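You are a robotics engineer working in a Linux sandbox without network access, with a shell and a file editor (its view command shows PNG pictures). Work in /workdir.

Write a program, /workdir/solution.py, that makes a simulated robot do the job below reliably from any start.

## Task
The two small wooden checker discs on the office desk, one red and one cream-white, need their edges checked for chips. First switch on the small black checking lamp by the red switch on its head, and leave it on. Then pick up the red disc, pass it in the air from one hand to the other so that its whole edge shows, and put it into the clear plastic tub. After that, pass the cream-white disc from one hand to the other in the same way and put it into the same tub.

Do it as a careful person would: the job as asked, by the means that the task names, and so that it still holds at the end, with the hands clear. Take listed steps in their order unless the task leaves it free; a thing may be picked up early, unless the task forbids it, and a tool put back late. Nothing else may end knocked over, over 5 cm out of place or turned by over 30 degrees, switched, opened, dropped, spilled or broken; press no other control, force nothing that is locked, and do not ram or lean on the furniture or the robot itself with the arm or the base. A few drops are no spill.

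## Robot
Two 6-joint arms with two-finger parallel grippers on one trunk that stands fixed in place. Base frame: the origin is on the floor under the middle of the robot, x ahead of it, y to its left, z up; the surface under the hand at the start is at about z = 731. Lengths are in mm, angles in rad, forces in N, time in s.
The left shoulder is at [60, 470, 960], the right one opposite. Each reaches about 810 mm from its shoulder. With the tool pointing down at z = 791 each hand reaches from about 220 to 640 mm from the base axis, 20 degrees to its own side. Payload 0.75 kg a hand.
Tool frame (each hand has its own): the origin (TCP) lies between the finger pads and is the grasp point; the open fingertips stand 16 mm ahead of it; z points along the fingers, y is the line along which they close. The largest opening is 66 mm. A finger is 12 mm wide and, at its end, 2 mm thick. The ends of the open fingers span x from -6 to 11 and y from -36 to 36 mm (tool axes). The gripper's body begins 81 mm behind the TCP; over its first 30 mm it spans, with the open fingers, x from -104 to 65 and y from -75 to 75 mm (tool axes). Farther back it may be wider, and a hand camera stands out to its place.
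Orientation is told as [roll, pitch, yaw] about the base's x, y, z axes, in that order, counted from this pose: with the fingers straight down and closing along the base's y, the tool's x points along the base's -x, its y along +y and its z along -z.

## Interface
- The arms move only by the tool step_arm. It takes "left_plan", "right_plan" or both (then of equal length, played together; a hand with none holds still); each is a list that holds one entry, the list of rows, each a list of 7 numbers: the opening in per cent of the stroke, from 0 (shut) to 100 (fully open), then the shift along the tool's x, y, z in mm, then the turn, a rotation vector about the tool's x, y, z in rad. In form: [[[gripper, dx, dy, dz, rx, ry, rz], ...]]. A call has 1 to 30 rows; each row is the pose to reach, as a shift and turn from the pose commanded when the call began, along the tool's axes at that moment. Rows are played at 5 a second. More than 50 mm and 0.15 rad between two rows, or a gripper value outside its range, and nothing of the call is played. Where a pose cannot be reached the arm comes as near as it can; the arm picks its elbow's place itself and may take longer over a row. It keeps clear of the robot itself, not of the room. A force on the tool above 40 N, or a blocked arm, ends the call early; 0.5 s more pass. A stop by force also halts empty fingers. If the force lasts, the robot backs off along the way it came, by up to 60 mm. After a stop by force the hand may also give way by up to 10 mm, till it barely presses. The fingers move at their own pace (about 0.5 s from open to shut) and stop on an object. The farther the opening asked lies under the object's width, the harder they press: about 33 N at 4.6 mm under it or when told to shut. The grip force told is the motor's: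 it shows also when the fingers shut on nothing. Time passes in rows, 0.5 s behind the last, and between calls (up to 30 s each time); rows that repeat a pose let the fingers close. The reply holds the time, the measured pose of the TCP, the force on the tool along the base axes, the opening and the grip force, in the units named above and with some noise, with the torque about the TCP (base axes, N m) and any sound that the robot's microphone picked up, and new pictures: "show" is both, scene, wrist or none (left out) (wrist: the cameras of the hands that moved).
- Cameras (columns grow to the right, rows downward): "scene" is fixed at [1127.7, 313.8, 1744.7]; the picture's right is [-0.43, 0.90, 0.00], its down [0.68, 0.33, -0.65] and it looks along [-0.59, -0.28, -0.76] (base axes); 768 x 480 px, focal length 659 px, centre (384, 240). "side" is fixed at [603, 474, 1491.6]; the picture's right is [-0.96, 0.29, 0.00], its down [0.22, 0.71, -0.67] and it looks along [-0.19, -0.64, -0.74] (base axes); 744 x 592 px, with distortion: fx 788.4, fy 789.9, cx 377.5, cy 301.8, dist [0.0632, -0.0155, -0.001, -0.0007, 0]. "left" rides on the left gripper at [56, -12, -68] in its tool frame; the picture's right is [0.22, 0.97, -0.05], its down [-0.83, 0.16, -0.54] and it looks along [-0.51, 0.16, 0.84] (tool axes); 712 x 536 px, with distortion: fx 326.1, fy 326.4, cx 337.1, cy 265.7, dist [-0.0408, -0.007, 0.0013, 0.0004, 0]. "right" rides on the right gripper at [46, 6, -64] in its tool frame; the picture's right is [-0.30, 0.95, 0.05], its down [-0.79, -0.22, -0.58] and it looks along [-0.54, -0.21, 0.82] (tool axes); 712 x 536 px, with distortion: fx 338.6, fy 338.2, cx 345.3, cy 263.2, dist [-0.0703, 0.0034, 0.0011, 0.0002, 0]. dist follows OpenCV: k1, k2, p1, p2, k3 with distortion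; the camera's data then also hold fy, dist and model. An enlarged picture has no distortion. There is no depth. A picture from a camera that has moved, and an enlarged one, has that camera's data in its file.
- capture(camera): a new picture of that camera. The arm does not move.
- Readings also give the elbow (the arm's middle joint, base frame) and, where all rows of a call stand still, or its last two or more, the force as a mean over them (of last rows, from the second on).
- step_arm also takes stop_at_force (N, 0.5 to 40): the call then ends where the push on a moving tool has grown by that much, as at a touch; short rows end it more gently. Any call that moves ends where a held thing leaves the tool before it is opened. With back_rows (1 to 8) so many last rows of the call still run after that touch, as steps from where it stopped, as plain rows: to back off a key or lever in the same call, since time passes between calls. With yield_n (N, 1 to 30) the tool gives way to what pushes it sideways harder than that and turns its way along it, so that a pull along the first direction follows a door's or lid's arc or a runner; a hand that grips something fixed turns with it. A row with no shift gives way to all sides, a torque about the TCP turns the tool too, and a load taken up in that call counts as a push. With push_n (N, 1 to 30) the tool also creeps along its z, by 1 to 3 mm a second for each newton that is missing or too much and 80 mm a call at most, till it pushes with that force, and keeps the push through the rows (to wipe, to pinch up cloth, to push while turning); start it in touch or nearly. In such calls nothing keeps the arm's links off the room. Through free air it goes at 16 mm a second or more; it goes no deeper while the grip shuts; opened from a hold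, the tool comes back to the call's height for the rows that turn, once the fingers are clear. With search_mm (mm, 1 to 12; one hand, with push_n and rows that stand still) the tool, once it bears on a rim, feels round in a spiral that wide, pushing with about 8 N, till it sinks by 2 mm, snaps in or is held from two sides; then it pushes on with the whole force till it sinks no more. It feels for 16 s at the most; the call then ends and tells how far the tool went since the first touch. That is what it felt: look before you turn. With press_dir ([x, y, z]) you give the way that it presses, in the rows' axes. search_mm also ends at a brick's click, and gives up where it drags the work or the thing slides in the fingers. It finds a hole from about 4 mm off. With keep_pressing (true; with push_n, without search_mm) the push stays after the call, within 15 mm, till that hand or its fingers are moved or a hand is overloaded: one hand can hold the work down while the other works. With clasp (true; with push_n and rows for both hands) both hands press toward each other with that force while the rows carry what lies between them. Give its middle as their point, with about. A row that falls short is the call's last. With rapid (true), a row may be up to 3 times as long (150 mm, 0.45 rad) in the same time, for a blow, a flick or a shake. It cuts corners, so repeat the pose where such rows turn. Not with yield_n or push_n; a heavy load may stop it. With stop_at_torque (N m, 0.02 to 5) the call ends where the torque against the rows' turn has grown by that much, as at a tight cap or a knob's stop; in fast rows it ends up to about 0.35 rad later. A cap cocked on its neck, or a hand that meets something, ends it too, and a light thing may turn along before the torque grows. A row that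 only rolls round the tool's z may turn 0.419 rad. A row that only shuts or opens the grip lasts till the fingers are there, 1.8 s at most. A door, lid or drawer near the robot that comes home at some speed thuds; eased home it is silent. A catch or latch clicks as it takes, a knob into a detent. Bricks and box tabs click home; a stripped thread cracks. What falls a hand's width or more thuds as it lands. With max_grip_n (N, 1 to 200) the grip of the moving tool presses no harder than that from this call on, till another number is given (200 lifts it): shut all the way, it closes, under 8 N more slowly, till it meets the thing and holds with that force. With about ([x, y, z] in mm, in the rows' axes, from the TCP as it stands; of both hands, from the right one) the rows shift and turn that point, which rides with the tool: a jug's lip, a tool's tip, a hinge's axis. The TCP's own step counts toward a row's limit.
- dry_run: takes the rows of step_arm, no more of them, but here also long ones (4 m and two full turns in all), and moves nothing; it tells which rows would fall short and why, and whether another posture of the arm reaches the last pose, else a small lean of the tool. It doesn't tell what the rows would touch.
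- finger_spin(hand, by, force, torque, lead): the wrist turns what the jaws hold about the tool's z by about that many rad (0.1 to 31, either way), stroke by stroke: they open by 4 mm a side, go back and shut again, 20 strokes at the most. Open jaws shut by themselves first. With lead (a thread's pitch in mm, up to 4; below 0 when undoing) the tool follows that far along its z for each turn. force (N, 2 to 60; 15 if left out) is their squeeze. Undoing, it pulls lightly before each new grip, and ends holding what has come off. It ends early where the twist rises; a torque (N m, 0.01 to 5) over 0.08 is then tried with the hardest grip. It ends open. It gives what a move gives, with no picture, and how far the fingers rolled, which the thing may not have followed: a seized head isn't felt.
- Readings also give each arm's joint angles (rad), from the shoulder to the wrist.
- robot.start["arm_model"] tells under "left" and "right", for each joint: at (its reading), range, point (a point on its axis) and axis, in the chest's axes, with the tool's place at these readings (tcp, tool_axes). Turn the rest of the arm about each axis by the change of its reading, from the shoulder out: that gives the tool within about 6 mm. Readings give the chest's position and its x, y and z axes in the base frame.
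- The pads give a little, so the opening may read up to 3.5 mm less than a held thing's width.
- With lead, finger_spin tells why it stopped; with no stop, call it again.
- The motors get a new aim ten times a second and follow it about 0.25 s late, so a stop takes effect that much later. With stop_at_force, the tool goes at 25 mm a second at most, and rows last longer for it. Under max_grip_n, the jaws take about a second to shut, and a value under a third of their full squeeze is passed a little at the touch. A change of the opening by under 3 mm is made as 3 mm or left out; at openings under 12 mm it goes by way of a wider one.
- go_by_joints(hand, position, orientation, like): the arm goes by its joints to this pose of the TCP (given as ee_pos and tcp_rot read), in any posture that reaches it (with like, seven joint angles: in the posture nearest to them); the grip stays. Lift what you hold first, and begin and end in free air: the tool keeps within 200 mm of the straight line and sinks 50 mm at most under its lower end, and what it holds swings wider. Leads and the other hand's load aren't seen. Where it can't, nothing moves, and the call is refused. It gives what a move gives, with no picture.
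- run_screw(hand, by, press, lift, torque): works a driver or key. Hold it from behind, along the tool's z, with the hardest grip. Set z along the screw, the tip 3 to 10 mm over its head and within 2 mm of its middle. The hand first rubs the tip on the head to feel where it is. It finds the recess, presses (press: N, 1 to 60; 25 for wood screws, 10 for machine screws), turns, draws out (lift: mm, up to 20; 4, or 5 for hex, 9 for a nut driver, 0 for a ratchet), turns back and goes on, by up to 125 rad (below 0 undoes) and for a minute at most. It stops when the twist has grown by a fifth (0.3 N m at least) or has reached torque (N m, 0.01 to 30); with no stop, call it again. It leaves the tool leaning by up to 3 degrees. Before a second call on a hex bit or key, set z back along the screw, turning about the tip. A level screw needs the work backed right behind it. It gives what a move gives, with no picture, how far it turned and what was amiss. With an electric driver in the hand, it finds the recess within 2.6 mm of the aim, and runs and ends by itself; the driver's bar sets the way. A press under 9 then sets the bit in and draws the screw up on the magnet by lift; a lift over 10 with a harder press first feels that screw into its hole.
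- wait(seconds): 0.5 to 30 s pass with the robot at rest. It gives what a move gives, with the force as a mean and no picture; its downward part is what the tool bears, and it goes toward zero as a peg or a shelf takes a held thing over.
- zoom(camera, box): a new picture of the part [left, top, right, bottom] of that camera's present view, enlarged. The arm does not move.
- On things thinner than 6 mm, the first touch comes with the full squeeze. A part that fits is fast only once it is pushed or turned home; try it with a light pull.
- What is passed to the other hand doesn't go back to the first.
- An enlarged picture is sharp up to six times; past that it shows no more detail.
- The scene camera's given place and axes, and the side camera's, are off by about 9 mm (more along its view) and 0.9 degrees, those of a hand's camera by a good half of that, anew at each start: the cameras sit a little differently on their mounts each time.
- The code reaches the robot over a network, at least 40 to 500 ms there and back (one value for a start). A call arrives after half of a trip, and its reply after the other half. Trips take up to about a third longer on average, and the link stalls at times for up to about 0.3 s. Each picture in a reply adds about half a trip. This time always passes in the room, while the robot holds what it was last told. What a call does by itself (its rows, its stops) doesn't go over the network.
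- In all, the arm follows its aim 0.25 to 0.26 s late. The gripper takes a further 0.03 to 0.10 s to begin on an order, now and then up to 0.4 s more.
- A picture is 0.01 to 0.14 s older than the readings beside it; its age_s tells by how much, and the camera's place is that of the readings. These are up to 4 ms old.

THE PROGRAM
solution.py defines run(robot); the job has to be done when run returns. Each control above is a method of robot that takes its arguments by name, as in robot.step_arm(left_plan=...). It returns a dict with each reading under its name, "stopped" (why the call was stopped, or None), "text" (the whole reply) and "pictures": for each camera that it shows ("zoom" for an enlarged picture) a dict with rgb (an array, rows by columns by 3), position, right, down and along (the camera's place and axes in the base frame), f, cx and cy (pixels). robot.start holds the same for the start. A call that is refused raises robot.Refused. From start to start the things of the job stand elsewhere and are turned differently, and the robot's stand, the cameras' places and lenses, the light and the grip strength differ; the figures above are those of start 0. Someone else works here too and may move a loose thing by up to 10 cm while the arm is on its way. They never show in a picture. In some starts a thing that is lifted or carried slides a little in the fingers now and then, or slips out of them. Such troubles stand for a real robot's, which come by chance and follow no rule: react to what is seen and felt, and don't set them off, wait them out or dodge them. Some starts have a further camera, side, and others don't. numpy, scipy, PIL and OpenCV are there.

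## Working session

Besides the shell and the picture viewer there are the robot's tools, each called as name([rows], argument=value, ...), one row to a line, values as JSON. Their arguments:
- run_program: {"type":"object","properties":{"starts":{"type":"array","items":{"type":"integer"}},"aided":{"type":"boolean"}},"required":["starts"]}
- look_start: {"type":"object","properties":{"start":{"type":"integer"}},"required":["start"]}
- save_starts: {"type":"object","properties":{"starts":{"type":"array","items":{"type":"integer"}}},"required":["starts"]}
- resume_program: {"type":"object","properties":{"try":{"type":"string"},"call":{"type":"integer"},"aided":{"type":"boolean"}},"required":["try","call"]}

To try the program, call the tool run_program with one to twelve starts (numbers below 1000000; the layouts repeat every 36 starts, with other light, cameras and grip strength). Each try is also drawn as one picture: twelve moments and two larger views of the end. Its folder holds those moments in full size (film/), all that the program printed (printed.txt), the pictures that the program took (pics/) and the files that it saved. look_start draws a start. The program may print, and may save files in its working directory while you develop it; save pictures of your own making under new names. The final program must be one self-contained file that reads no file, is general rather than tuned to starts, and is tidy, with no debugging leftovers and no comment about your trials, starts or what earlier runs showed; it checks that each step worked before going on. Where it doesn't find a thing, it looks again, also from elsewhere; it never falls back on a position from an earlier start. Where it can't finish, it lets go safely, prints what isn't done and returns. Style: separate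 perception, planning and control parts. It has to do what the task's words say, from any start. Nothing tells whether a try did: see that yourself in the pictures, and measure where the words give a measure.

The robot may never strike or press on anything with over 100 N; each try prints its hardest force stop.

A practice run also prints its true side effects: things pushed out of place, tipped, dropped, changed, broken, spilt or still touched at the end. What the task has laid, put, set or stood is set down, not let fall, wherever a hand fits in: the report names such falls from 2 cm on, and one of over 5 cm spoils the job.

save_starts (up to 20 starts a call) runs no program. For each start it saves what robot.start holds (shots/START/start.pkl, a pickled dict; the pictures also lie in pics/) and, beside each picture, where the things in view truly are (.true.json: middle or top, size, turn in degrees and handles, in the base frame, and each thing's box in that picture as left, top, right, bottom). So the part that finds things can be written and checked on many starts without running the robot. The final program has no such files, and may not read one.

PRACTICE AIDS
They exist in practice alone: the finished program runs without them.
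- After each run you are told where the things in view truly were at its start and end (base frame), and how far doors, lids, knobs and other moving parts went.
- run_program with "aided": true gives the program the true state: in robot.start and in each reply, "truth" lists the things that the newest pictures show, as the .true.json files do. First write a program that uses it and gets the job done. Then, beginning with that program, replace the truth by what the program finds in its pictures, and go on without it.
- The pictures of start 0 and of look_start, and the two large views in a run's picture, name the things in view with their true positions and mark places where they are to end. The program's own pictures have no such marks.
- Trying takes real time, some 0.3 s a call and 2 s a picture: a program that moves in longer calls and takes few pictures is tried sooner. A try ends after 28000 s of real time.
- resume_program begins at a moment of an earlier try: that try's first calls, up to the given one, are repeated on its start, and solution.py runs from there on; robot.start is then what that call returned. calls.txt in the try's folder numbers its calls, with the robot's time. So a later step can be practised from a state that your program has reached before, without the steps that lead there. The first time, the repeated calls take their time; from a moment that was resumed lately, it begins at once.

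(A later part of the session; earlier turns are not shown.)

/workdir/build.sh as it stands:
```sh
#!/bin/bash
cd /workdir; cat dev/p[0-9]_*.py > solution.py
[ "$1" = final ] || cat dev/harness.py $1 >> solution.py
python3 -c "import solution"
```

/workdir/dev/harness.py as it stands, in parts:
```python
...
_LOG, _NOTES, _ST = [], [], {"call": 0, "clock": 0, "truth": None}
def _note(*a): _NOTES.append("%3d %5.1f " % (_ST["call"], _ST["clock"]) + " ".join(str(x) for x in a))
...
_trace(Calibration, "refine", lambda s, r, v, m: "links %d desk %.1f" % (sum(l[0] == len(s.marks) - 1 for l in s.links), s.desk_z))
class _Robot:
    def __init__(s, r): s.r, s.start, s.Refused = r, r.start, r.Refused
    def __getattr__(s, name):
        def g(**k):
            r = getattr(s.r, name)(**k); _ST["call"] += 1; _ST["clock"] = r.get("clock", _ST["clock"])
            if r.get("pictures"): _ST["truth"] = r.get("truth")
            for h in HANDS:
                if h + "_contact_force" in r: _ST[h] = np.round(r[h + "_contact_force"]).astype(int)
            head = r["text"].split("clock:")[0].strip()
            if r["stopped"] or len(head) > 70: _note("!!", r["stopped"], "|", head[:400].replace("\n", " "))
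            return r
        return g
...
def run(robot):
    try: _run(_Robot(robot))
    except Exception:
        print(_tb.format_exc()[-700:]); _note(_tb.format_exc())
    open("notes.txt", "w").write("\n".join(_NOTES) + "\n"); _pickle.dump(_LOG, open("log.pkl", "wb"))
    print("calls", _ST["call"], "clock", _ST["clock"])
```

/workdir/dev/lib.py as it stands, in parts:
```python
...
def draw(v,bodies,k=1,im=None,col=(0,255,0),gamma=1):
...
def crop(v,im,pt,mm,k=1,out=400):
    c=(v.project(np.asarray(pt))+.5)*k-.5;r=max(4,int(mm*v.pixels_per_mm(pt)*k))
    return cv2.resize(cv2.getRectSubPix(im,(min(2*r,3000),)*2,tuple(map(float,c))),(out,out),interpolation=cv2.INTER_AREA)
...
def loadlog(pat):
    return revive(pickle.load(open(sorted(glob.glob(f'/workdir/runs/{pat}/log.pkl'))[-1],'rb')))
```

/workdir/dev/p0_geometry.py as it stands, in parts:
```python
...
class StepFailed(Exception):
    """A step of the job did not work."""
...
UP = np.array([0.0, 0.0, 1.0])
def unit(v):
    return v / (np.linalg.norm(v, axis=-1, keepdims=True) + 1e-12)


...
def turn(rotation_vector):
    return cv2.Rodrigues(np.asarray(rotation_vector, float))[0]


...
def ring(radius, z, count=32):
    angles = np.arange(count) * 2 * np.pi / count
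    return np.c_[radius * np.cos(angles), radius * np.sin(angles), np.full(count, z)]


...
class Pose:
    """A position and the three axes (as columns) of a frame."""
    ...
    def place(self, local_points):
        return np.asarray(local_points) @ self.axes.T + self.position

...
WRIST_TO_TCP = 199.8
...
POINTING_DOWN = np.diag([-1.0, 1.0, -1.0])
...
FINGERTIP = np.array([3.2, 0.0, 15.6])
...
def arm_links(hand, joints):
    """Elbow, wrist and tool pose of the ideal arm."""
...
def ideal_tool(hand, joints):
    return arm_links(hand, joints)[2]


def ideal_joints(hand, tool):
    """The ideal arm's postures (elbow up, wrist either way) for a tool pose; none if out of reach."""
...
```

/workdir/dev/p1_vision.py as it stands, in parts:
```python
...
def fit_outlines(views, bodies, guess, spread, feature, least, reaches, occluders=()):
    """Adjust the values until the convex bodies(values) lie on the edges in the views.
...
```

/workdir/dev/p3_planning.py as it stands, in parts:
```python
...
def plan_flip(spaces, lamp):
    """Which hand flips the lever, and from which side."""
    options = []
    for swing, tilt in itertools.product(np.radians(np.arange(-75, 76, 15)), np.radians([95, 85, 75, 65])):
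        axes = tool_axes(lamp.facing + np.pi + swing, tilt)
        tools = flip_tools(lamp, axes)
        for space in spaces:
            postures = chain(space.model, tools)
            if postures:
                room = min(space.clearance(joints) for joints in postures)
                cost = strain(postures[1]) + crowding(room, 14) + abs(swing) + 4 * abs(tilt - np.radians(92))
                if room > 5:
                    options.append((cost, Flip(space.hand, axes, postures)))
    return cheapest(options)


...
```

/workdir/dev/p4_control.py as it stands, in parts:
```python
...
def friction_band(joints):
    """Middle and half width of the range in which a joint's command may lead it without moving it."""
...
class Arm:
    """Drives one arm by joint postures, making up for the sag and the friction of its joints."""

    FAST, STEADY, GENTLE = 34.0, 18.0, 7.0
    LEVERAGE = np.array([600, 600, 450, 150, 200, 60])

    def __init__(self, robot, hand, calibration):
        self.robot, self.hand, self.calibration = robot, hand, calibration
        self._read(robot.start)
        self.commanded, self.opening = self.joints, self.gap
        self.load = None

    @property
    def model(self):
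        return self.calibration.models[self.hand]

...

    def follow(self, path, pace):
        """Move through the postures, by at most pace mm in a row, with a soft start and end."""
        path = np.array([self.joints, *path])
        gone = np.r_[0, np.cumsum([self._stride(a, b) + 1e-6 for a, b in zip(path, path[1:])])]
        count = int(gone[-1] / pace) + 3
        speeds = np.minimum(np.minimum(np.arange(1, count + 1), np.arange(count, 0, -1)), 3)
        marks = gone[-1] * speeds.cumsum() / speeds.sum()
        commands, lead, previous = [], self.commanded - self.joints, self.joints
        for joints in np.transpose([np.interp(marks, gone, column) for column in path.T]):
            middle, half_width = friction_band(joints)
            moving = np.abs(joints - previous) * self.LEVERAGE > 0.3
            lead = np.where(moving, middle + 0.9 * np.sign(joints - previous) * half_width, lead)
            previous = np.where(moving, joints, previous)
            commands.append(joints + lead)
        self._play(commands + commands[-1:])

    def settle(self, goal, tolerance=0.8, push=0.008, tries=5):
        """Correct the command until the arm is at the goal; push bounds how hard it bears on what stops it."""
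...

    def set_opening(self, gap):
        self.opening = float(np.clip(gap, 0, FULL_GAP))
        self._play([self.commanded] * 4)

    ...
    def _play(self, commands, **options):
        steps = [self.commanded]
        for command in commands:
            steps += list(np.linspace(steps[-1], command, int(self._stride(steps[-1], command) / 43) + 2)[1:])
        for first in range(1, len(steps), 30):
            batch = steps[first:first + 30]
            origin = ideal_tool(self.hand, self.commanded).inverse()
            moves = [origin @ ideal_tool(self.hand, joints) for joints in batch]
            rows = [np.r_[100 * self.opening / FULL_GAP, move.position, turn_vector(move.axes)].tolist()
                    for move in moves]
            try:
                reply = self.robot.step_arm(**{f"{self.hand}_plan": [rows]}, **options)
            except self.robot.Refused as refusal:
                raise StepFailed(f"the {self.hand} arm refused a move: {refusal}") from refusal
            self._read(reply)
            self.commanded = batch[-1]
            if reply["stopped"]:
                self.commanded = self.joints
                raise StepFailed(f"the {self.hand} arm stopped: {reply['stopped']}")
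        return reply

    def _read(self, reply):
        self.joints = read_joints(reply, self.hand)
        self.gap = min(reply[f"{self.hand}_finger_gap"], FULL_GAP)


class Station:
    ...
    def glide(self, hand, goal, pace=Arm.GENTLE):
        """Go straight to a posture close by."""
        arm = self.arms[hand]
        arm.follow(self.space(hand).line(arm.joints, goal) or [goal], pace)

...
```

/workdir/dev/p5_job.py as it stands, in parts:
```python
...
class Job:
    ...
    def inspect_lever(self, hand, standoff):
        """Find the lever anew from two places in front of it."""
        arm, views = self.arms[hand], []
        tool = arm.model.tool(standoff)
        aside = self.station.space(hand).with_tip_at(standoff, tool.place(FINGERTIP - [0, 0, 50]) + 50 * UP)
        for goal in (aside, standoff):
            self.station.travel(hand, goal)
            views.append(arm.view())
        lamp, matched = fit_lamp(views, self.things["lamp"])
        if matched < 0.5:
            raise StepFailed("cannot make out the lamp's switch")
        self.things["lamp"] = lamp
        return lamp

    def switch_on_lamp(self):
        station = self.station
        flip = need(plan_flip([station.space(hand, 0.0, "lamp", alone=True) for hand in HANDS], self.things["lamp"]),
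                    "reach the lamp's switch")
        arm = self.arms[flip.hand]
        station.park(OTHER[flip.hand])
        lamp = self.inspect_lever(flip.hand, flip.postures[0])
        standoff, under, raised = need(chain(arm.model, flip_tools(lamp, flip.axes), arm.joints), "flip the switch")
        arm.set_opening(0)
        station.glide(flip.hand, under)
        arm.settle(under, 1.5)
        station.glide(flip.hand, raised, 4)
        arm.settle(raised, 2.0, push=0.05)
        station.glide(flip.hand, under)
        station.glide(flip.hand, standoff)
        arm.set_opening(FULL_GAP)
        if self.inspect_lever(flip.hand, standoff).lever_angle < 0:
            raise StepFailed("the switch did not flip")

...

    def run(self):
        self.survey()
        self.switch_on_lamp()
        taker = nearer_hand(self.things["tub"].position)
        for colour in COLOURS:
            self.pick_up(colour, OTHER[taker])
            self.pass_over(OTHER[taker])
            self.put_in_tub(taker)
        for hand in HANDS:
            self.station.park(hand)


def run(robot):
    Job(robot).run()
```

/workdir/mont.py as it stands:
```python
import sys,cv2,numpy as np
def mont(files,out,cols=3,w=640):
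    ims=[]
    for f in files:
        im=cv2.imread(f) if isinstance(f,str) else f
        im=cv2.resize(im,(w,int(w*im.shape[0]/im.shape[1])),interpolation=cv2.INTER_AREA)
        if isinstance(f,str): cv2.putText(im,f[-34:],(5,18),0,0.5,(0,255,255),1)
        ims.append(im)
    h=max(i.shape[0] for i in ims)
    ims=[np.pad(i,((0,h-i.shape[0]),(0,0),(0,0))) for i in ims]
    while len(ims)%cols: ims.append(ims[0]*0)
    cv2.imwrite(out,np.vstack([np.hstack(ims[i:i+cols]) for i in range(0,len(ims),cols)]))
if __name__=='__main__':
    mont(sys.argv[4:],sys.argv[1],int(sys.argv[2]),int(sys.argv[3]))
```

View /tmp/a.png

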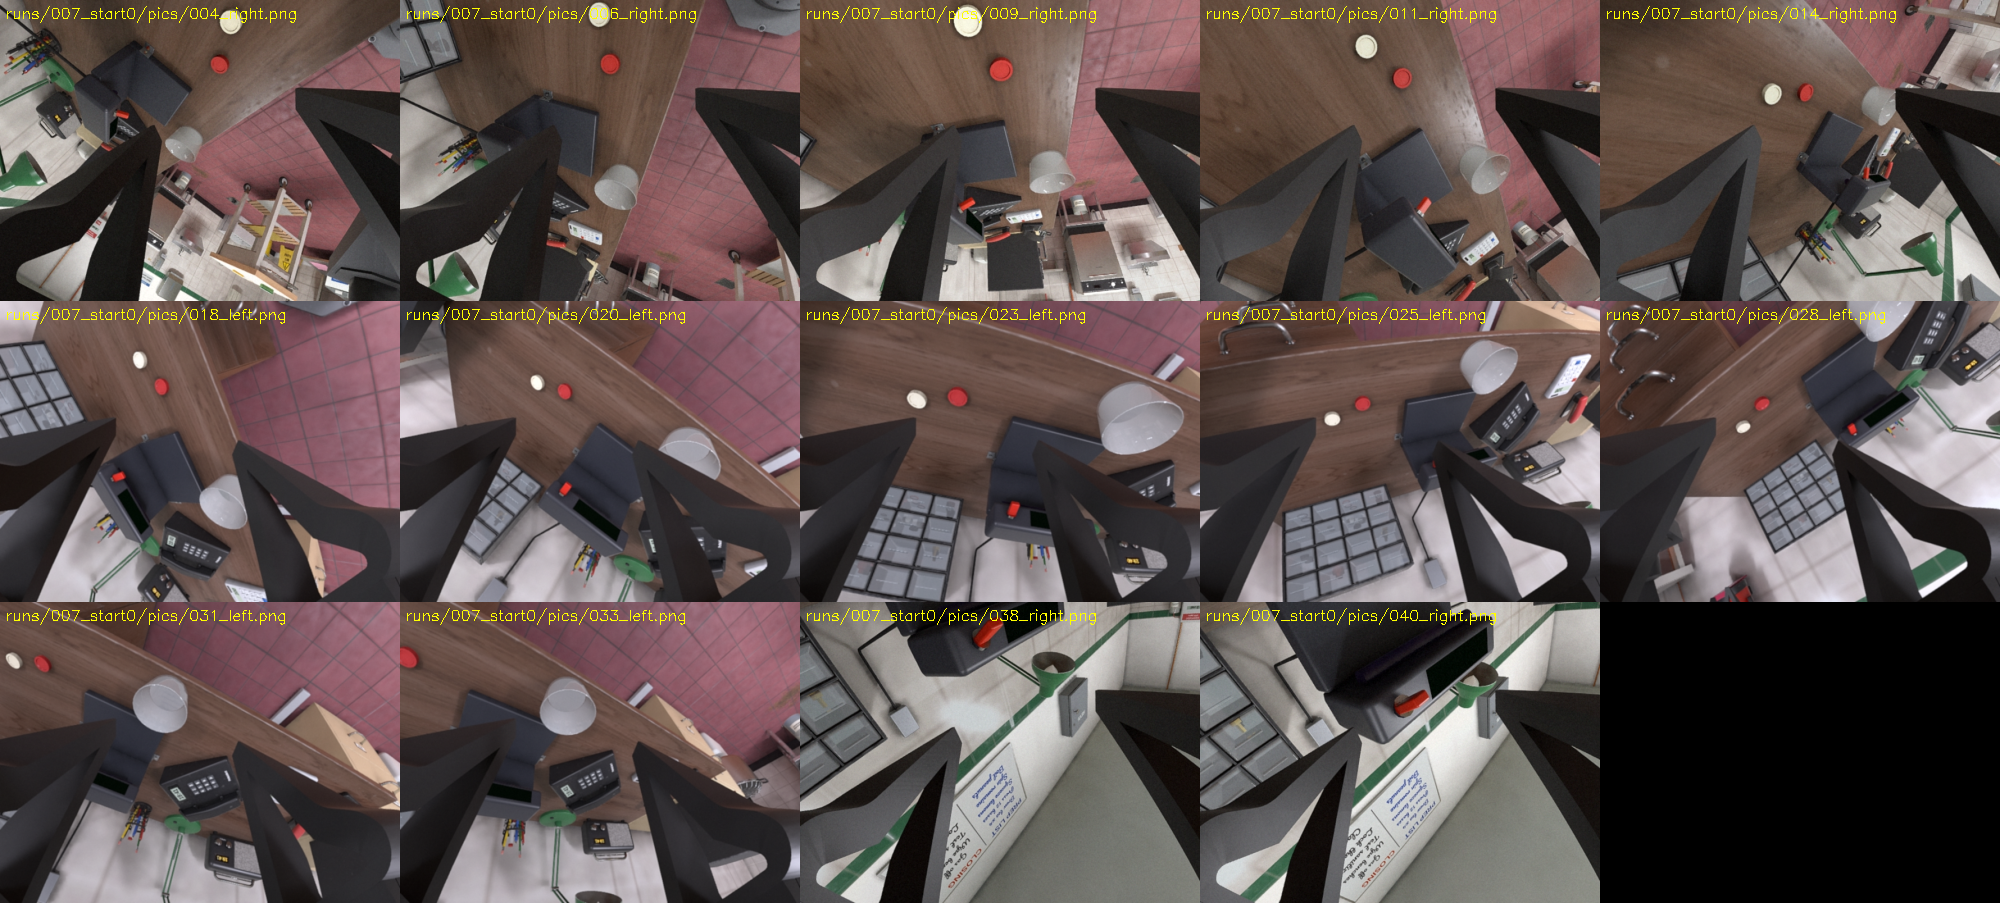

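```bash
cd /workdir && python3 - <<'EOF'
p='dev/p4_control.py';s=open(p).read()
s=s.replace('''    def follow(self, path, pace):''','''    def take_command(self):
        """Command the present pose outright, as all later moves count from the pose commanded before."""
        command = self.joints + friction_band(self.joints)[0]
        tool = ideal_tool(self.hand, command)
        self._call(self.robot.go_by_joints, command, hand=self.hand, position=tool.position.tolist(),
                   orientation=Rotation.from_matrix(tool.axes @ POINTING_DOWN).as_euler("xyz").tolist(),
                   like=np.insert(command, 2, 0).tolist())

    def follow(self, path, pace):''')
a=s.index("            try:\n                reply = self.robot.step_arm");b=s.index("    def _read(")
s=s[:a]+'''            reply = self._call(self.robot.step_arm, batch[-1], **{f"{self.hand}_plan": [rows]}, **options)
        return reply

    def _call(self, control, command, **arguments):
        try:
            reply = control(**arguments)
        except self.robot.Refused as refusal:
            raise StepFailed(f"the {self.hand} arm refused a move: {refusal}") from refusal
        self._read(reply)
        self.commanded = self.joints if reply["stopped"] else command
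        if reply["stopped"]:
            raise StepFailed(reply["stopped"])
        return reply

'''+s[b:]
open(p,'w').write(s)
p='dev/p5_job.py';s=open(p).read()
s=s.replace('''    def run(self):
''','''    def run(self):
        for arm in self.arms.values():
            arm.take_command()
''')
open(p,'w').write(s)
p='dev/harness.py';s=open(p).read()
s=s.replace("print(_tb.format_exc()[-700:]); _note(_tb.format_exc())","print(_tb.format_exc()[-250:]); _note(_tb.format_exc()[-600:])")
open(p,'w').write(s)
EOF
./build.sh
```

```text
(no output)
```

run_program(starts=[0], aided=true)

```text
start 0: the program ran to its end; ended at 82 s after 38 calls; force stops 1, the hardest at 40 N; side effects: bill lamp power is still touched; picture: runs/008_start0/film.png
truly, at the start (base frame, mm): bill lamp switch middle [610.0, -124.0, 877.0], turned to -25.0 degrees (shut -25.0, open 25.0); checker middle [450.0, -137.0, 736.0], turned 31.0 degrees; clear deli tub middle [620.0, 86.0, 764.0], turned -90.0 degrees; checker middle [411.0, -204.0, 736.0], turned 41.0 degrees
truly, at the end (base frame, mm): bill lamp switch middle [610.0, -124.0, 877.0], turned to -25.0 degrees (shut -25.0, open 25.0); checker middle [450.0, -137.0, 736.0], turned 31.0 degrees; clear deli tub middle [620.0, 86.0, 764.0], turned -90.0 degrees; checker middle [411.0, -204.0, 736.0], turned 41.0 degrees; desk phone nine key middle [867.0, 72.0, 775.0], slid to -0.0 (shut 0.0, open 2.0); desk phone zero key middle [888.0, 91.0, 769.0], slid to -0.0 (shut 0.0, open 2.0); desk phone middle [922.0, 48.0, 774.0], turned 179.0 degrees; hose fitting middle [735.0, -479.0, 903.0], turned -80.0 degrees; fountain nozzle middle [746.0, -471.0, 758.0], turned 142.0 degrees; top office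 desk drawer middle [391.0, -355.0, 600.0], slid to 0.0 (shut 0.0, open 525.0); third left spares cabinet drawer middle [761.0, -512.0, 833.0], slid to 0.0 (shut 0.0, open 125.0); second left spares cabinet drawer middle [761.0, -512.0, 906.0], slid to 0.0 (shut 0.0, open 125.0); hose fitting middle [762.0, -514.0, 903.0], turned -83.0 degrees; handset middle [984.0, 53.0, 797.0], turned 179.0 degrees; bottom left spares cabinet drawer middle [761.0, -512.0, 760.0], slid to 0.0 (shut 0.0, open 125.0); top left spares cabinet drawer middle [761.0, -512.0, 979.0], slid to 0.0 (shut 0.0, open 125.0)
truly, parts that move: bill lamp switch turns from -25 (shut) to 25 (open) degrees: -25 at the start, -25 to -23.1 on the way, -25 at the end; top office desk drawer slides from 0 (shut) to 525 (open) mm: 0 at the start, 0 to 0 on the way, 0 at the end; top second spares cabinet drawer slides from 0 (shut) to 125 (open) mm: 0 at the start, 0 to 0 on the way, 0 at the end; top left spares cabinet drawer slides from 0 (shut) to 125 (open) mm: 0 at the start, 0 to 0 on the way, 0 at the end; second second spares cabinet drawer slides from 0 (shut) to 125 (open) mm: 0 at the start, 0 to 0 on the way, 0 at the end; second left spares cabinet drawer slides from 0 (shut) to 125 (open) mm: 0 at the start, 0 to 0 on the way, 0 at the end; top third spares cabinet drawer slides from 0 (shut) to 125 (open) mm: 0 at the start, 0 to 0 on the way, 0 at the end; top right spares cabinet drawer slides from 0 (shut) to 125 (open) mm: 0 at the start, 0 to 0 on the way, 0 at the end
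n.py", line 1336, in _call
    raise StepFailed(reply["stopped"])
<run_path>.StepFailed: stopped in row 2 (right hand): the force on the tool passed its limit at 40 N (the readings are from after the stop); the commanded pose is now the measured one

calls 38 clock 81.5
```

```bash
cd /workdir && grep -v "find_" runs/008_start0/notes.txt | cut -c1-170 | awk 'NR<8 || NR>30' | head -70
```

```text
  0   0.0 > run
  2   1.7 > survey
  3   5.8   follow left miss 1.5 d[-1.2  0.2 -0.9] dq[ 5.5  4.1 -1.2 -3.7  8.2  6.3] tip[238.9 383.2 288.1] F[ 6 -6  6]
  4  10.3   follow right miss 2.1 d[-0.9 -0.6 -1.8] dq[ 2.9  1.8  3.8 -3.7  0.8  9.2] tip[ 303.4 -227.   234.8] F[ 7 12  2]
  6  13.8   follow right miss 1.5 d[-1.1 -0.6  0.7] dq[ 0.8 -5.7  6.2  1.6 -1.9 -2.6] tip[ 346.8 -104.5  248.9] F[-10 -16  -5]
  8  17.1   follow right miss 1.4 d[-1.3 -0.5 -0.3] dq[ 3.1 -2.2  3.7 -5.   0.6  5.5] tip[ 373.6 -180.9  188. ] F[11 12  0]
 10  20.4   follow right miss 1.1 d[-0.6 -0.6  0.7] dq[ 1.8 -5.6  5.  -5.6 -3.1 -0.4] tip[ 445.7 -213.6  244.3] F[-19  -7  -6]
 30  68.3   follow right miss 1.8 d[-0.3 -1.   1.4] dq[ 0.7 -5.8  1.9  8.3  1.6 -0.9] tip[ 504.5 -111.4  164.6] F[ -6 -12   7]
 32  71.1   follow right miss 1.1 d[ 0.  -0.4  1.1] dq[-0.9 -4.3  4.6 -1.9  1.5  0.6] tip[ 554.3 -116.2  118.7] F[-10 -11   8]
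 33  71.9   #46 fit_lamp 0.97 lamp [ 616.  -136.4  883.7] f128.6 a-26.7 (0.1s)
 34  73.8   set_opening right 0.0 -> 0.0
 35  76.6   follow right miss 2.0 d[-0.9 -0.1  1.6] dq[ 1.7 -7.8  6.7  5.6  1.8  3.4] tip[ 608.6 -121.7  123.7] F[-13 -12  10]
 36  77.6   settle right miss 0.9 d[ 0.7 -0.2 -0.5] dq[-0.8 -0.3 -2.1  4.6  4.8  2.5] tip[ 610.2 -121.8  121.6] F[-13 -13   9]
 37  80.4   follow right miss 22.0 d[ -1.9  -2.4 -21.4] dq[ 0.7 28.7  0.7 13.   9.2 -1.2] tip[ 607.7 -123.9  128.6] F[ 16  17 -22]
 38  81.5 !! stopped in row 2 (right hand): the force on the tool passed its limit at 40 N (the readings are from after the stop); the commanded pose is now the measured 
 38  81.5 here(np.abs(error) * self.LEVERAGE > tolerance / 3, goal + lead, self.commanded)] * 2)
    ~~~~~~~~~~^^^^^^^^^^^^^^^^^^^^^^^^^^^^^^^^^^^^^^^^^^^^^^^^^^^^^^^^^^^^^^^^^^^^^^^^^^^^^^^^^^^^^^^^^^^^
  File "solution.py", line 1325, in _play
    reply = self._call(self.robot.step_arm, batch[-1], **{f"{self.hand}_plan": [rows]}, **options)
  File "solution.py", line 1336, in _call
    raise StepFailed(reply["stopped"])
<run_path>.StepFailed: stopped in row 2 (right hand): the force on the tool passed its limit at 40 N (the readings are from after the stop); the commanded pose is now the
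```

```bash
cd /workdir && python3 - <<'EOF'
p='dev/p4_control.py';s=open(p).read()
s=s.replace('''    def set_opening(self, gap):''','''    def pry_up(self, height):
        """Raise the fingertips to this height against a resistance; tells whether they got there.

        Only the wrist moves, because the friction of the big joints would count toward the force limit.
        """
        for _ in range(12):
            missing = height - self.tool.place(FINGERTIP)[2]
            if missing < 1.5:
                return True
            if np.linalg.norm((self.commanded - self.joints)[3:5]) > self.HARDEST_WRIST_LEAD:
                break
            _, wrist, tool = arm_links(self.hand, self.commanded)
            axes = turn(unit(np.cross(tool.axes[:, 2], UP)) * min(missing, 8) / WRIST_TO_TCP) @ tool.axes
            command = min(ideal_joints(self.hand, Pose(wrist + WRIST_TO_TCP * axes[:, 2], axes)),
                          key=lambda joints: np.abs(joints - self.commanded).sum())
            self._play([(self.commanded + command) / 2, command, command])
        return False

    def set_opening(self, gap):''')
s=s.replace('''    LEVERAGE = np.array([600, 600, 450, 150, 200, 60])
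''','''    LEVERAGE = np.array([600, 600, 450, 150, 200, 60])
    HARDEST_WRIST_LEAD = 0.08
''')
open(p,'w').write(s)
p='dev/p5_job.py';s=open(p).read()
s=s.replace('''        station.glide(flip.hand, raised, 4)
        arm.settle(raised, 2.0, push=0.05)
''','''        arm.pry_up(arm.model.tool(raised).place(FINGERTIP)[2])
''')
s=s.replace("tool.place(FINGERTIP - [0, 0, 50]) + 50 * UP)","tool.place(FINGERTIP - [0, 0, 70]) + 15 * UP)")
open(p,'w').write(s)
p='dev/p3_planning.py';s=open(p).read()
s=s.replace("np.radians([95, 85, 75, 65])","np.radians([88, 80, 72, 64])").replace("np.radians(92)","np.radians(88)")
open(p,'w').write(s)
p='dev/harness.py';s=open(p).read()
s=s.replace("class _Robot:",'''_pry = Arm.pry_up
def _pry2(s, h):
    _ST["pry"] = (s, h)
    try: return _pry(s, h)
    finally: _ST["pry"] = None
Arm.pry_up = _pry2
_call0 = Arm._call
def _call1(s, *a, **k):
    r = _call0(s, *a, **k)
    if _ST.get("pry"): _note("  pry %.1f" % (s.tool.place(FINGERTIP)[2] - _ST["pry"][1]), s.tool.place(FINGERTIP)[:2], 1000 * (s.commanded - s.joints), _ST[s.hand], {k: v for k, v in r.items() if "sound" in k or "hear" in k})
    return r
Arm._call = _call1
class _Robot:''')
open(p,'w').write(s)
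EOF
./build.sh
```

```text
(no output)
```

run_program(starts=[0], aided=true)

```text
start 0: the program ran to its end; ended at 280 s after 145 calls; force stops 0; side effects: none; picture: runs/009_start0/film.png
truly, at the start (base frame, mm): bill lamp switch middle [610.0, -124.0, 877.0], turned to -25.0 degrees (shut -25.0, open 25.0); checker middle [450.0, -137.0, 736.0], turned 31.0 degrees; clear deli tub middle [620.0, 86.0, 764.0], turned -90.0 degrees; checker middle [411.0, -204.0, 736.0], turned 41.0 degrees
truly, at the end (base frame, mm): bill lamp switch middle [610.0, -124.0, 889.0], turned to 25.0 degrees (shut -25.0, open 25.0); checker middle [646.0, 70.0, 752.0], turned -36.0 degrees; clear deli tub middle [628.0, 81.0, 764.0], turned -90.0 degrees; checker middle [611.0, 70.0, 740.0], turned 43.0 degrees; spare knob middle [595.0, -597.0, 974.0], turned -161.0 degrees; rubber foot middle [522.0, -678.0, 897.0], turned -110.0 degrees; top right spares cabinet drawer middle [534.0, -694.0, 979.0], slid to 0.0 (shut 0.0, open 125.0); second right spares cabinet drawer middle [534.0, -694.0, 906.0], slid to 0.0 (shut 0.0, open 125.0)
truly, parts that move: bill lamp switch turns from -25 (shut) to 25 (open) degrees: -25 at the start, -25 to 25 on the way, 25 at the end; top office desk drawer slides from 0 (shut) to 525 (open) mm: 0 at the start, 0 to 0 on the way, 0 at the end; top second spares cabinet drawer slides from 0 (shut) to 125 (open) mm: 0 at the start, 0 to 0 on the way, 0 at the end; top left spares cabinet drawer slides from 0 (shut) to 125 (open) mm: 0 at the start, 0 to 0 on the way, 0 at the end; second second spares cabinet drawer slides from 0 (shut) to 125 (open) mm: 0 at the start, 0 to 0 on the way, 0 at the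 end; second left spares cabinet drawer slides from 0 (shut) to 125 (open) mm: 0 at the start, 0 to 0 on the way, 0 at the end; top third spares cabinet drawer slides from 0 (shut) to 125 (open) mm: 0 at the start, 0 to 0 on the way, 0 at the end; top right spares cabinet drawer slides from 0 (shut) to 125 (open) mm: 0 at the start, 0 to 0 on the way, 0 at the end
calls 145 clock 280.4
```

```bash
cd /workdir && awk '$1>=35' runs/009_start0/notes.txt | sed 's/dq\[[^]]*\]//; s/  */ /g' | cut -c1-200 | head -75
```

```text
 35 77.3 follow right miss 1.3 d[-0.3 -0. 1.1] tip[ 609.5 -122.9 120.7] F[-10 -9 8]
 35 77.3 settle right miss 1.3 d[-0.3 -0. 1.1] tip[ 609.5 -122.9 120.7] F[-10 -9 8]
 36 78.5 pry -22.0 [ 610.5 -121.3] [ -1.7 -9.1 -10.5 -7. -13.3 4.7] [-3 -3 4] {}
 37 79.8 pry -20.4 [ 609.5 -121.6] [ -2.6 -19.7 -10.7 -8.5 -14.1 -0.7] [-3 -3 2] {}
 38 81.0 pry -17.6 [ 608.1 -121.1] [ -5.2 -25.5 -10.1 -18.5 -20.4 7.9] [-5 -5 0] {}
 39 82.2 pry -6.1 [ 607.4 -120.9] [ -5.2 -26.2 -9.4 -9.5 -8.5 3.5] [-6 -6 1] {}
 40 83.4 pry 0.1 [ 607.6 -121.7] [ -2.6 -26.1 -10.1 -7.7 -11. 0.2] [-4 -2 0] {'heard': 'click'}
 41 86.2 follow right miss 0.8 d[-0.4 -0.3 -0.5] tip[ 609.4 -123.2 119.1] F[-4 -2 -8]
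 42 89.1 follow right miss 1.4 d[-0.1 -1. -0.9] tip[ 555. -118. 120.6] F[ 11 13 -12]
 43 90.9 set_opening right 66.0 -> 65.5
 43 90.9 > inspect_lever right
 44 92.7 follow right miss 0.8 d[ 0.5 -0.1 -0.5] tip[ 486.1 -109.6 138.5] F[ 9 11 -10]
 46 95.4 follow right miss 2.1 d[-0.8 -0.8 1.7] tip[ 554.3 -117.8 123.2] F[-10 -12 7]
 47 96.2 #47 fit_lamp 0.95 lamp [ 615.3 -137.9 880.1] f124.8 a27.7 (0.1s)
 47 96.2 > pick_up red right
 47 96.2 > reach_round red right
 47 96.2 #48 plan_grasp az40 tilt30 yz0.00 q[ 40 37 106 1 7 -1] (0.1s)
 48 100.3 follow right miss 1.6 d[-0.2 0.3 1.5] tip[ 434.4 -150.1 39.1] F[-10 -9 4]
 49 101.1 refine links 0 desk 730.8
 49 101.1 > sight_disc red
 49 101.1 #49 find_lying_discs [1.00 red [ 448.8 -138. 735.3] r16.3 n[ 0 0 100]] (0.0s)
 49 101.1 #50 plan_grasp az40 tilt30 yz0.00 q[ 40 37 106 1 7 -1] (0.1s)
 50 104.0 follow right miss 2.3 d[-1. -0.2 1.9] tip[ 449.3 -136.9 4.8] F[-10 -8 7]
 55 109.2 settle right miss 1.1 d[0.6 0.3 0.8] tip[ 451. -136.5 3.7] F[3 3 5]
 57 111.7 set_opening right 0.0 -> 30.9
 58 114.2 follow right miss 0.9 d[ 0.1 -0.6 0.5] tip[ 445.4 -142.1 62.1] F[11 10 -9]
 58 114.2 > pass_over right
 58 114.2 #51 plan_handover Handover(giving=array([ 0.4, 0.7, 1.8, -1.6, -0.9, 0.8]), taking=array([ 0.7, 0.8, 1.3, 1.3, 0.7, -0.3]), side=-1) (0.0s)
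 59 119.4 follow right miss 1.5 d[0.3 0.3 1.3] tip[ 450.3 -117.1 86.8] F[-13 -5 6]
 60 124.1 follow left miss 1.7 d[-0.1 -0.6 1.6] tip[449.9 -54.6 124.4] F[-13 12 5]
 60 124.1 > measure_load right
 62 125.8 #52 fit_held_disc 0.92 red [ 5.1 0. 13.3] r16.3 n[-51 -1 -86] (0.1s)
 63 128.6 follow left miss 1.8 d[-0.4 0.3 1.7] tip[449.9 -94.7 102.1] F[-13 16 5]
 68 133.8 settle left miss 1.4 d[ 0.1 -0.4 1.3] tip[450.4 -95.4 101.8] F[ 3 -1 4]
 68 133.8 > measure_load right
 70 135.5 #53 fit_held_disc 0.91 red [ 5.1 0. 13.1] r16.3 n[-50 0 -87] (0.1s)
 71 137.8 follow left miss 1.8 d[ 0. -0.1 1.7] tip[ 450.5 -119.6 88.5] F[-14 17 6]
 72 138.9 settle left miss 0.4 d[-0. -0.2 0.3] tip[ 450.5 -119.7 87.1] F[-12 13 6]
 72 138.9 > measure_load right
 74 140.6 #54 fit_held_disc 0.92 red [ 5.2 0.2 13. ] r16.3 n[-50 0 -87] (0.1s)
 75 142.4 set_opening left 0.0 -> 7.8
 76 144.4 set_opening right 50.6 -> 51.0
 77 147.0 follow right miss 0.7 d[ 0.2 -0.2 0.6] tip[ 450.5 -178. 122.2] F[14 4 -7]
 77 147.0 > measure_load left
 79 148.7 #55 fit_held_disc 0.97 red [ 2.9 -0.1 16.8] r16.3 n[ 1 -100 -1] (0.1s)
 80 154.1 follow right miss 1.7 d[-0.8 0.2 -1.4] tip[ 239.3 -382.8 287.7] F[-7 -1 -8]
 80 154.1 > put_in_tub left
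 80 154.1 #56 plan_release az-35 tilt34 yz0.00 q[35 57 51 -3 39 -4] (2.2s)
 81 162.6 follow left miss 4.1 d[-0.5 -0.5 4. ] tip[614.5 87.2 108.2] F[-4 3 4]
 82 163.4 #57 fit_tub 0.95 tub [617.8 85.5 730.8] s1.031 (0.0s)
 82 163.4 #58 plan_release az-35 tilt34 yz0.00 q[35 57 51 -3 39 -3] (0.1s)
 83 165.0 follow left miss 2.3 d[-1.4 0.5 1.8] tip[614.3 87.5 105.2] F[-15 11 3]
 85 167.0 settle left miss 2.9 d[-0.7 0.9 -2.6] tip[615. 87.9 100.8] F[ 16 -11 -6]
 86 169.2 follow left miss 1.7 d[-0.5 1. 1.2] tip[623.7 82.2 73.9] F[-19 15 4]
 88 171.3 settle left miss 1.6 d[ 0.8 -1. 0.7] tip[625. 80.1 73.5] F[-7 6 2]
 89 173.5 follow left miss 1.9 d[-0.1 -0.8 1.6] tip[632.7 74.5 43.7] F[-25 17 5]
 91 175.6 settle left miss 2.1 d[-0.4 0.3 -2. ] tip[632.4 75.6 40.1] F[-24 18 4]
 93 178.1 set_opening left 18.4 -> 18.9
 94 180.3 follow left miss 1.9 d[-1.4 0.4 -1.1] tip[622.8 81.6 71.6] F[ 25 -18 -6]
 95 182.5 follow left miss 1.1 d[ 0.2 0.3 -1. ] tip[615.9 87.4 102.4] F[ 22 -15 -6]
 96 184.3 follow left miss 0.3 d[-0.2 -0.2 -0.1] tip[556.1 139.1 159.6] F[ 2 -2 -8]
 97 185.1 > pick_up white right
 97 185.1 > reach_round white right
 97 185.1 #59 plan_grasp az37 tilt30 yz0.00 q[ 37 30 124 -3 -3 3] (0.1s)
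 98 189.4 follow left miss 1.3 d[ 0.3 -0.1 -1.2] tip[240.4 382.9 288. ] F[ 7 -6 4]
 99 193.4 follow right miss 1.3 d[0.7 0.3 1. ] tip[ 395.3 -215. 38.6] F[-7 -6 5]
100 194.2 refine links 0 desk 730.8
100 194.2 > sight_disc white
100 194.2 #60 find_lying_discs [0.90 white [ 409.4 -204. 735.3] r16.7 n[ 0 0 100]] (0.0s)
100 194.2 #61 plan_grasp az37 tilt30 yz0.00 q[ 37 30 123 -3 -3 3] (0.1s)
101 198.0 follow right miss 1.2 d[-0.3 0.8 0.8] tip[ 410.6 -202. 3.7] F[-9 -6 7]
103 200.1 settle right miss 0.6 d[ 0.2 -0.5 0.1] tip[ 411.1 -203.3 3. ] F[-1 -2 4]
105 202.6 set_opening right 0.0 -> 31.5
106 205.0 follow right miss 0.6 d[-0.1 -0.3 0.5] tip[ 404.9 -207.9 61.5] F[ 9 8 -10]
106 205.0 > pass_over right
```

View /workdir/runs/009_start0/film.png

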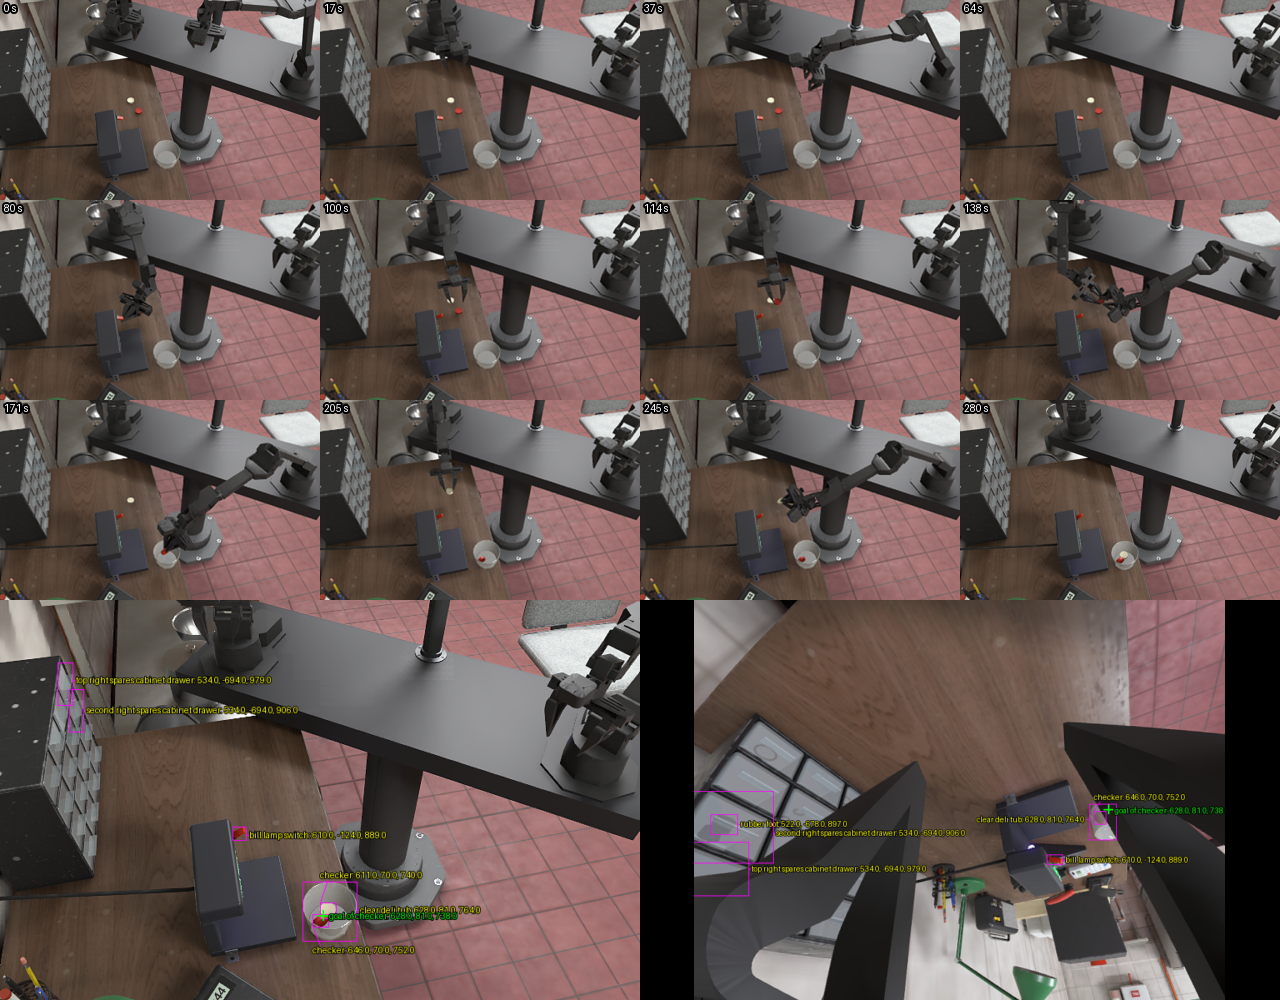

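```bash
cd /workdir && python3 mont.py /tmp/a.png 5 400 $(ls runs/009_start0/pics/*.png | grep -v 000_ | sed -n '16,29p;$p'); ls runs/009_start0 runs/009_start0/film
```

```text
runs/009_start0:
calls.txt
film
film.png
log.pkl
notes.txt
pics
printed.txt
solution.py

runs/009_start0/film:
00_0s.png
01_17s.png
02_37s.png
03_64s.png
04_80s.png
05_100s.png
06_114s.png
07_138s.png
08_171s.png
09_205s.png
10_245s.png
11_280s.png
```

View /tmp/a.png

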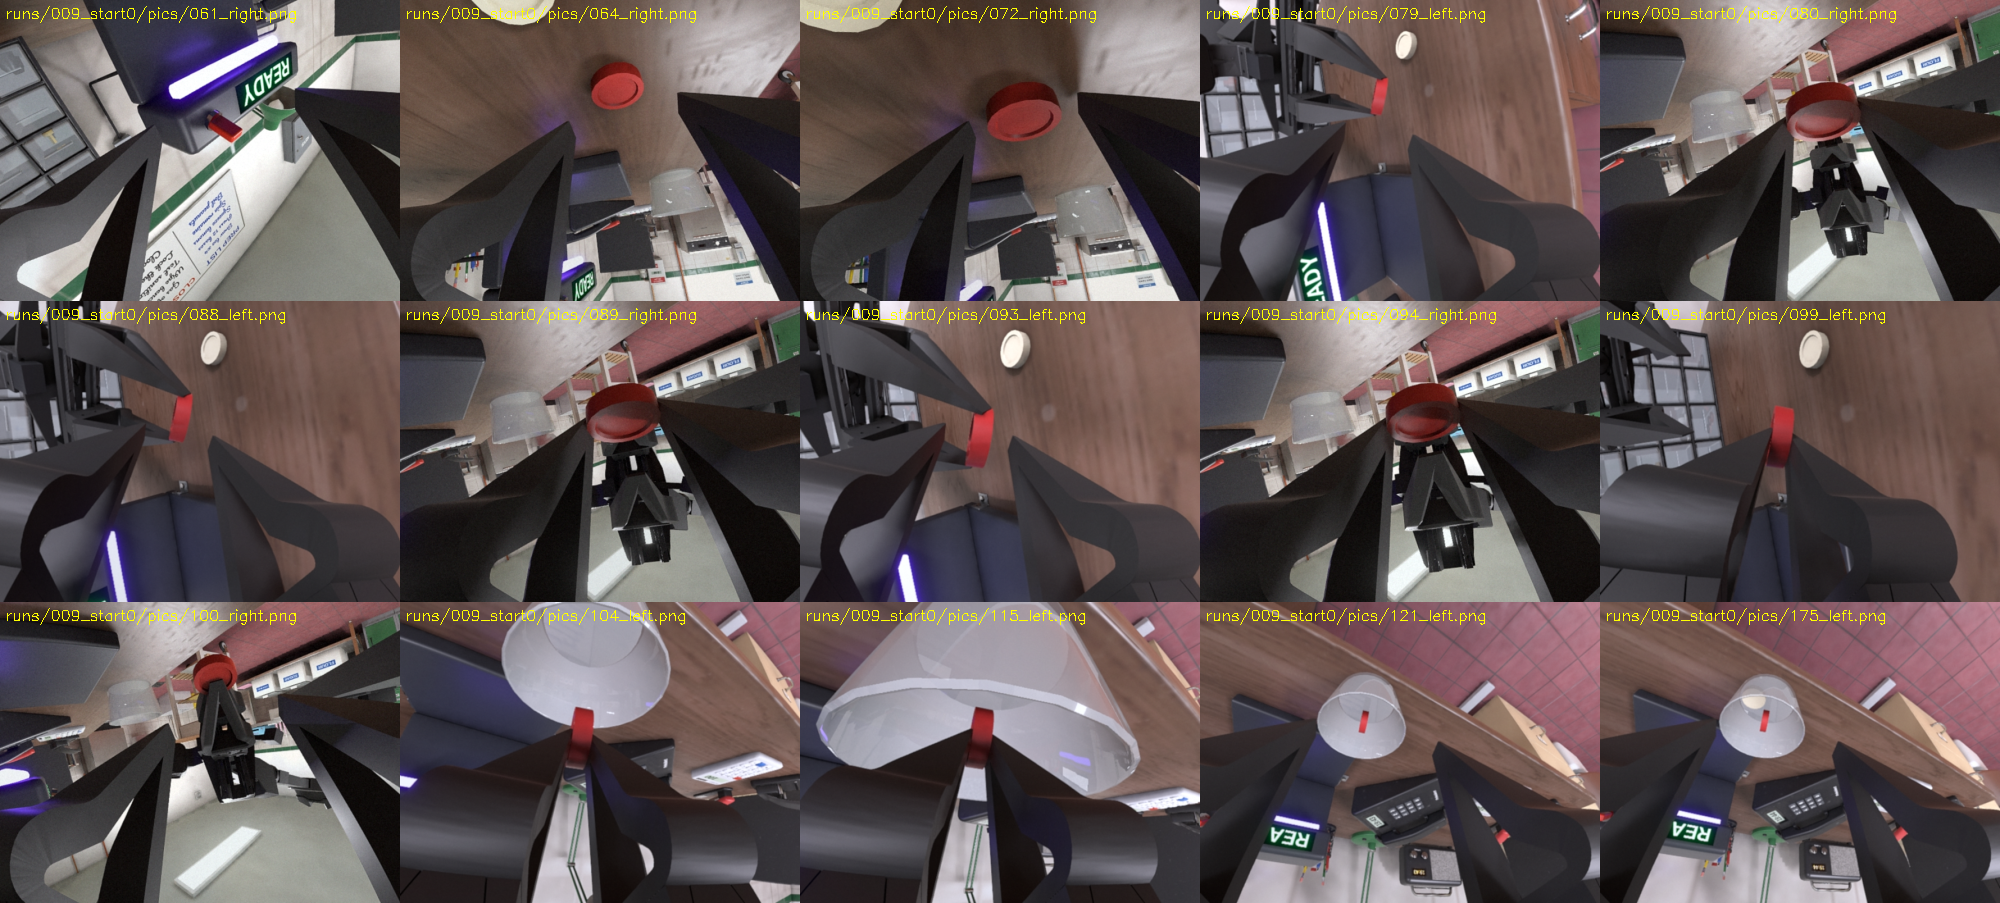

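```bash
cd /workdir && cat > dev/t8.py <<'EOF'
exec(open('dev/lib.py').read())
L=loadlog('009_start0')
vs=L[44][2][0]+L[57][2][0]+L[8][2][0]
tub=L[57][4].thing
for e in L:
    if e[0] in('fit_tub','plan_grasp','plan_release'):print(e[0],e[1],[(o['centre'],o['size'],o['yaw']) for o in e[5] if 'tub' in o['name']],e[4].thing.position if e[0]=='fit_tub' else '')
def bodies(v):
    p=np.r_[v[:2],tub.position[2]];r=p+ring(v[2],v[3],48)
    return [np.vstack([r,p+ring(v[4],0,48)]),r]
f=fit_outlines(vs,bodies,[*tub.position[:2],51,66,42],(5,5,3,3,3),'milky',.05,(5,3,2,1.5,1));print(f)
mont([crop(v,draw(v,bodies(f.values),3),tub.position+40*UP,75,3,500) for v in vs[:3]+vs[10:11]],'/tmp/a.png',4,500)
for i in range(0,36,3):
    T=json.load(open(f'shots/{i}/pics/000_scene.true.json'))['things'];print([(o['size']) for o in T if 'tub' in o['name']],end='')
EOF
python3 dev/t8.py;  awk '$1>=125' runs/009_start0/notes.txt | sed 's/  */ /g' | cut -c1-200 | tail -17
```

```text
fit_tub 28 [([620.0, 86.0, 764.0], [105.0, 100.0, 66.0], -90.0)] [617.4   86.   730.81]
plan_grasp 47 [([620.0, 86.0, 764.0], [105.0, 100.0, 66.0], -90.0)] 
plan_grasp 49 [([620.0, 86.0, 764.0], [105.0, 100.0, 66.0], -90.0)] 
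plan_release 80 [([620.0, 86.0, 764.0], [105.0, 100.0, 66.0], -90.0)] 
fit_tub 82 [([620.0, 86.0, 764.0], [105.0, 100.0, 66.0], -90.0)] [617.85  85.5  730.81]
plan_release 82 [([620.0, 86.0, 764.0], [105.0, 100.0, 66.0], -90.0)] 
plan_grasp 97 [([620.0, 86.0, 764.0], [105.0, 100.0, 66.0], -91.0)] 
plan_grasp 100 [([620.0, 86.0, 764.0], [105.0, 100.0, 66.0], -91.0)] 
plan_release 128 [([620.0, 86.0, 764.0], [105.0, 100.0, 66.0], -91.0)] 
fit_tub 130 [([620.0, 86.0, 764.0], [105.0, 100.0, 66.0], -91.0)] [617.64  85.62 730.81]
plan_release 130 [([620.0, 86.0, 764.0], [105.0, 100.0, 66.0], -91.0)] 
OutlineFit(values=array([619.98,  84.21,  53.19,  65.27,  42.86]), visible=0.8733974358974359, matched=0.9697247706422019)
[[105.0, 100.0, 66.0]][[107.0, 102.0, 67.0]][[104.0, 99.0, 66.0]][[109.0, 103.0, 68.0]][[112.0, 106.0, 70.0]][[107.0, 102.0, 67.0]][[106.0, 100.0, 66.0]][[111.0, 106.0, 70.0]][[107.0, 102.0, 67.0]][[104.0, 99.0, 66.0]][[103.0, 98.0, 65.0]][[107.0, 102.0, 67.0]]128 245.1 follow right miss 1.7 d[-1.5 0.6 -0.3] dq[ 6.6 -1. 0.9 -0.9 4. 0.8] tip[ 238.6 -382.4 288.8] F[ -7 -1 -10]
128 245.1 > put_in_tub left
128 245.1 #67 plan_release az-35 tilt28 yz0.00 q[35 57 49 -3 47 -3] (2.4s)
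129 253.9 follow left miss 1.9 d[-0.2 0.2 1.8] dq[ 0.1 -4.3 2.3 -0.6 0.9 0.9] tip[595.8 100.6 106.9] F[-20 14 -1]
130 254.7 #68 fit_tub 0.85 tub [617.6 85.6 730.8] s1.030 (0.0s)
130 254.7 #69 plan_release az-35 tilt28 yz0.00 q[35 57 49 -3 47 -3] (0.1s)
131 256.2 follow left miss 3.9 d[ 1.5 -0.8 3.5] dq[ 0.4 2.5 -16.6 -2.9 12.8 2.4] tip[597.4 99.7 108.4] F[-21 14 0]
133 258.2 settle left miss 1.4 d[ 0.1 0.2 -1.4] dq[-0.3 -0.5 6.8 -0.6 -9.3 1.2] tip[596. 100.8 103.6] F[ 23 -17 -3]
134 260.6 follow left miss 2.0 d[0.3 0. 2. ] dq[-0.3 -3.7 1. 0.1 0.6 -0.1] tip[610.8 90.4 73.3] F[-24 15 1]
136 262.7 settle left miss 2.1 d[-0.2 0.9 -1.8] dq[-0.8 4.3 -4. -0.5 5.4 -2.5] tip[610.4 91.3 69.5] F[-23 17 2]
137 265.3 follow left miss 3.3 d[-0. -0.4 3.3] dq[ 0.4 -7.4 4.6 0.6 -0.2 0.3] tip[625.3 79.8 41. ] F[-27 19 4]
138 266.3 settle left miss 0.7 d[-0.2 -0.4 0.6] dq[ 0.7 -0.6 -0.6 0.2 1.3 0.6] tip[625. 79.8 38.2] F[-3 3 4]
140 268.8 set_opening left 18.7 -> 18.9
141 271.2 follow left miss 1.4 d[-1.4 0.1 -0.4] dq[ 1.5 0.3 -1.8 -1.8 8.4 2.1] tip[609.2 90.4 71. ] F[ 27 -19 -6]
142 273.6 follow left miss 0.8 d[-0.1 -0.4 -0.7] dq[ 1. 5. -8.9 -1.6 8.8 1.8] tip[595.7 100.1 104.2] F[ 22 -16 -5]
143 275.4 follow left miss 4.6 d[ 1. -2. 4.] dq[ 2.1 -7.1 2.2 -0.6 -9.5 5.4] tip[557.1 137.5 163.7] F[ 14 -10 -3]
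145 280.4 follow left miss 1.4 d[-0.1 0.1 -1.3] dq[ 3.8 -0.8 4.8 -3.8 -4.2 7. ] tip[240. 383.1 287.9] F[ 8 -6 4]
```

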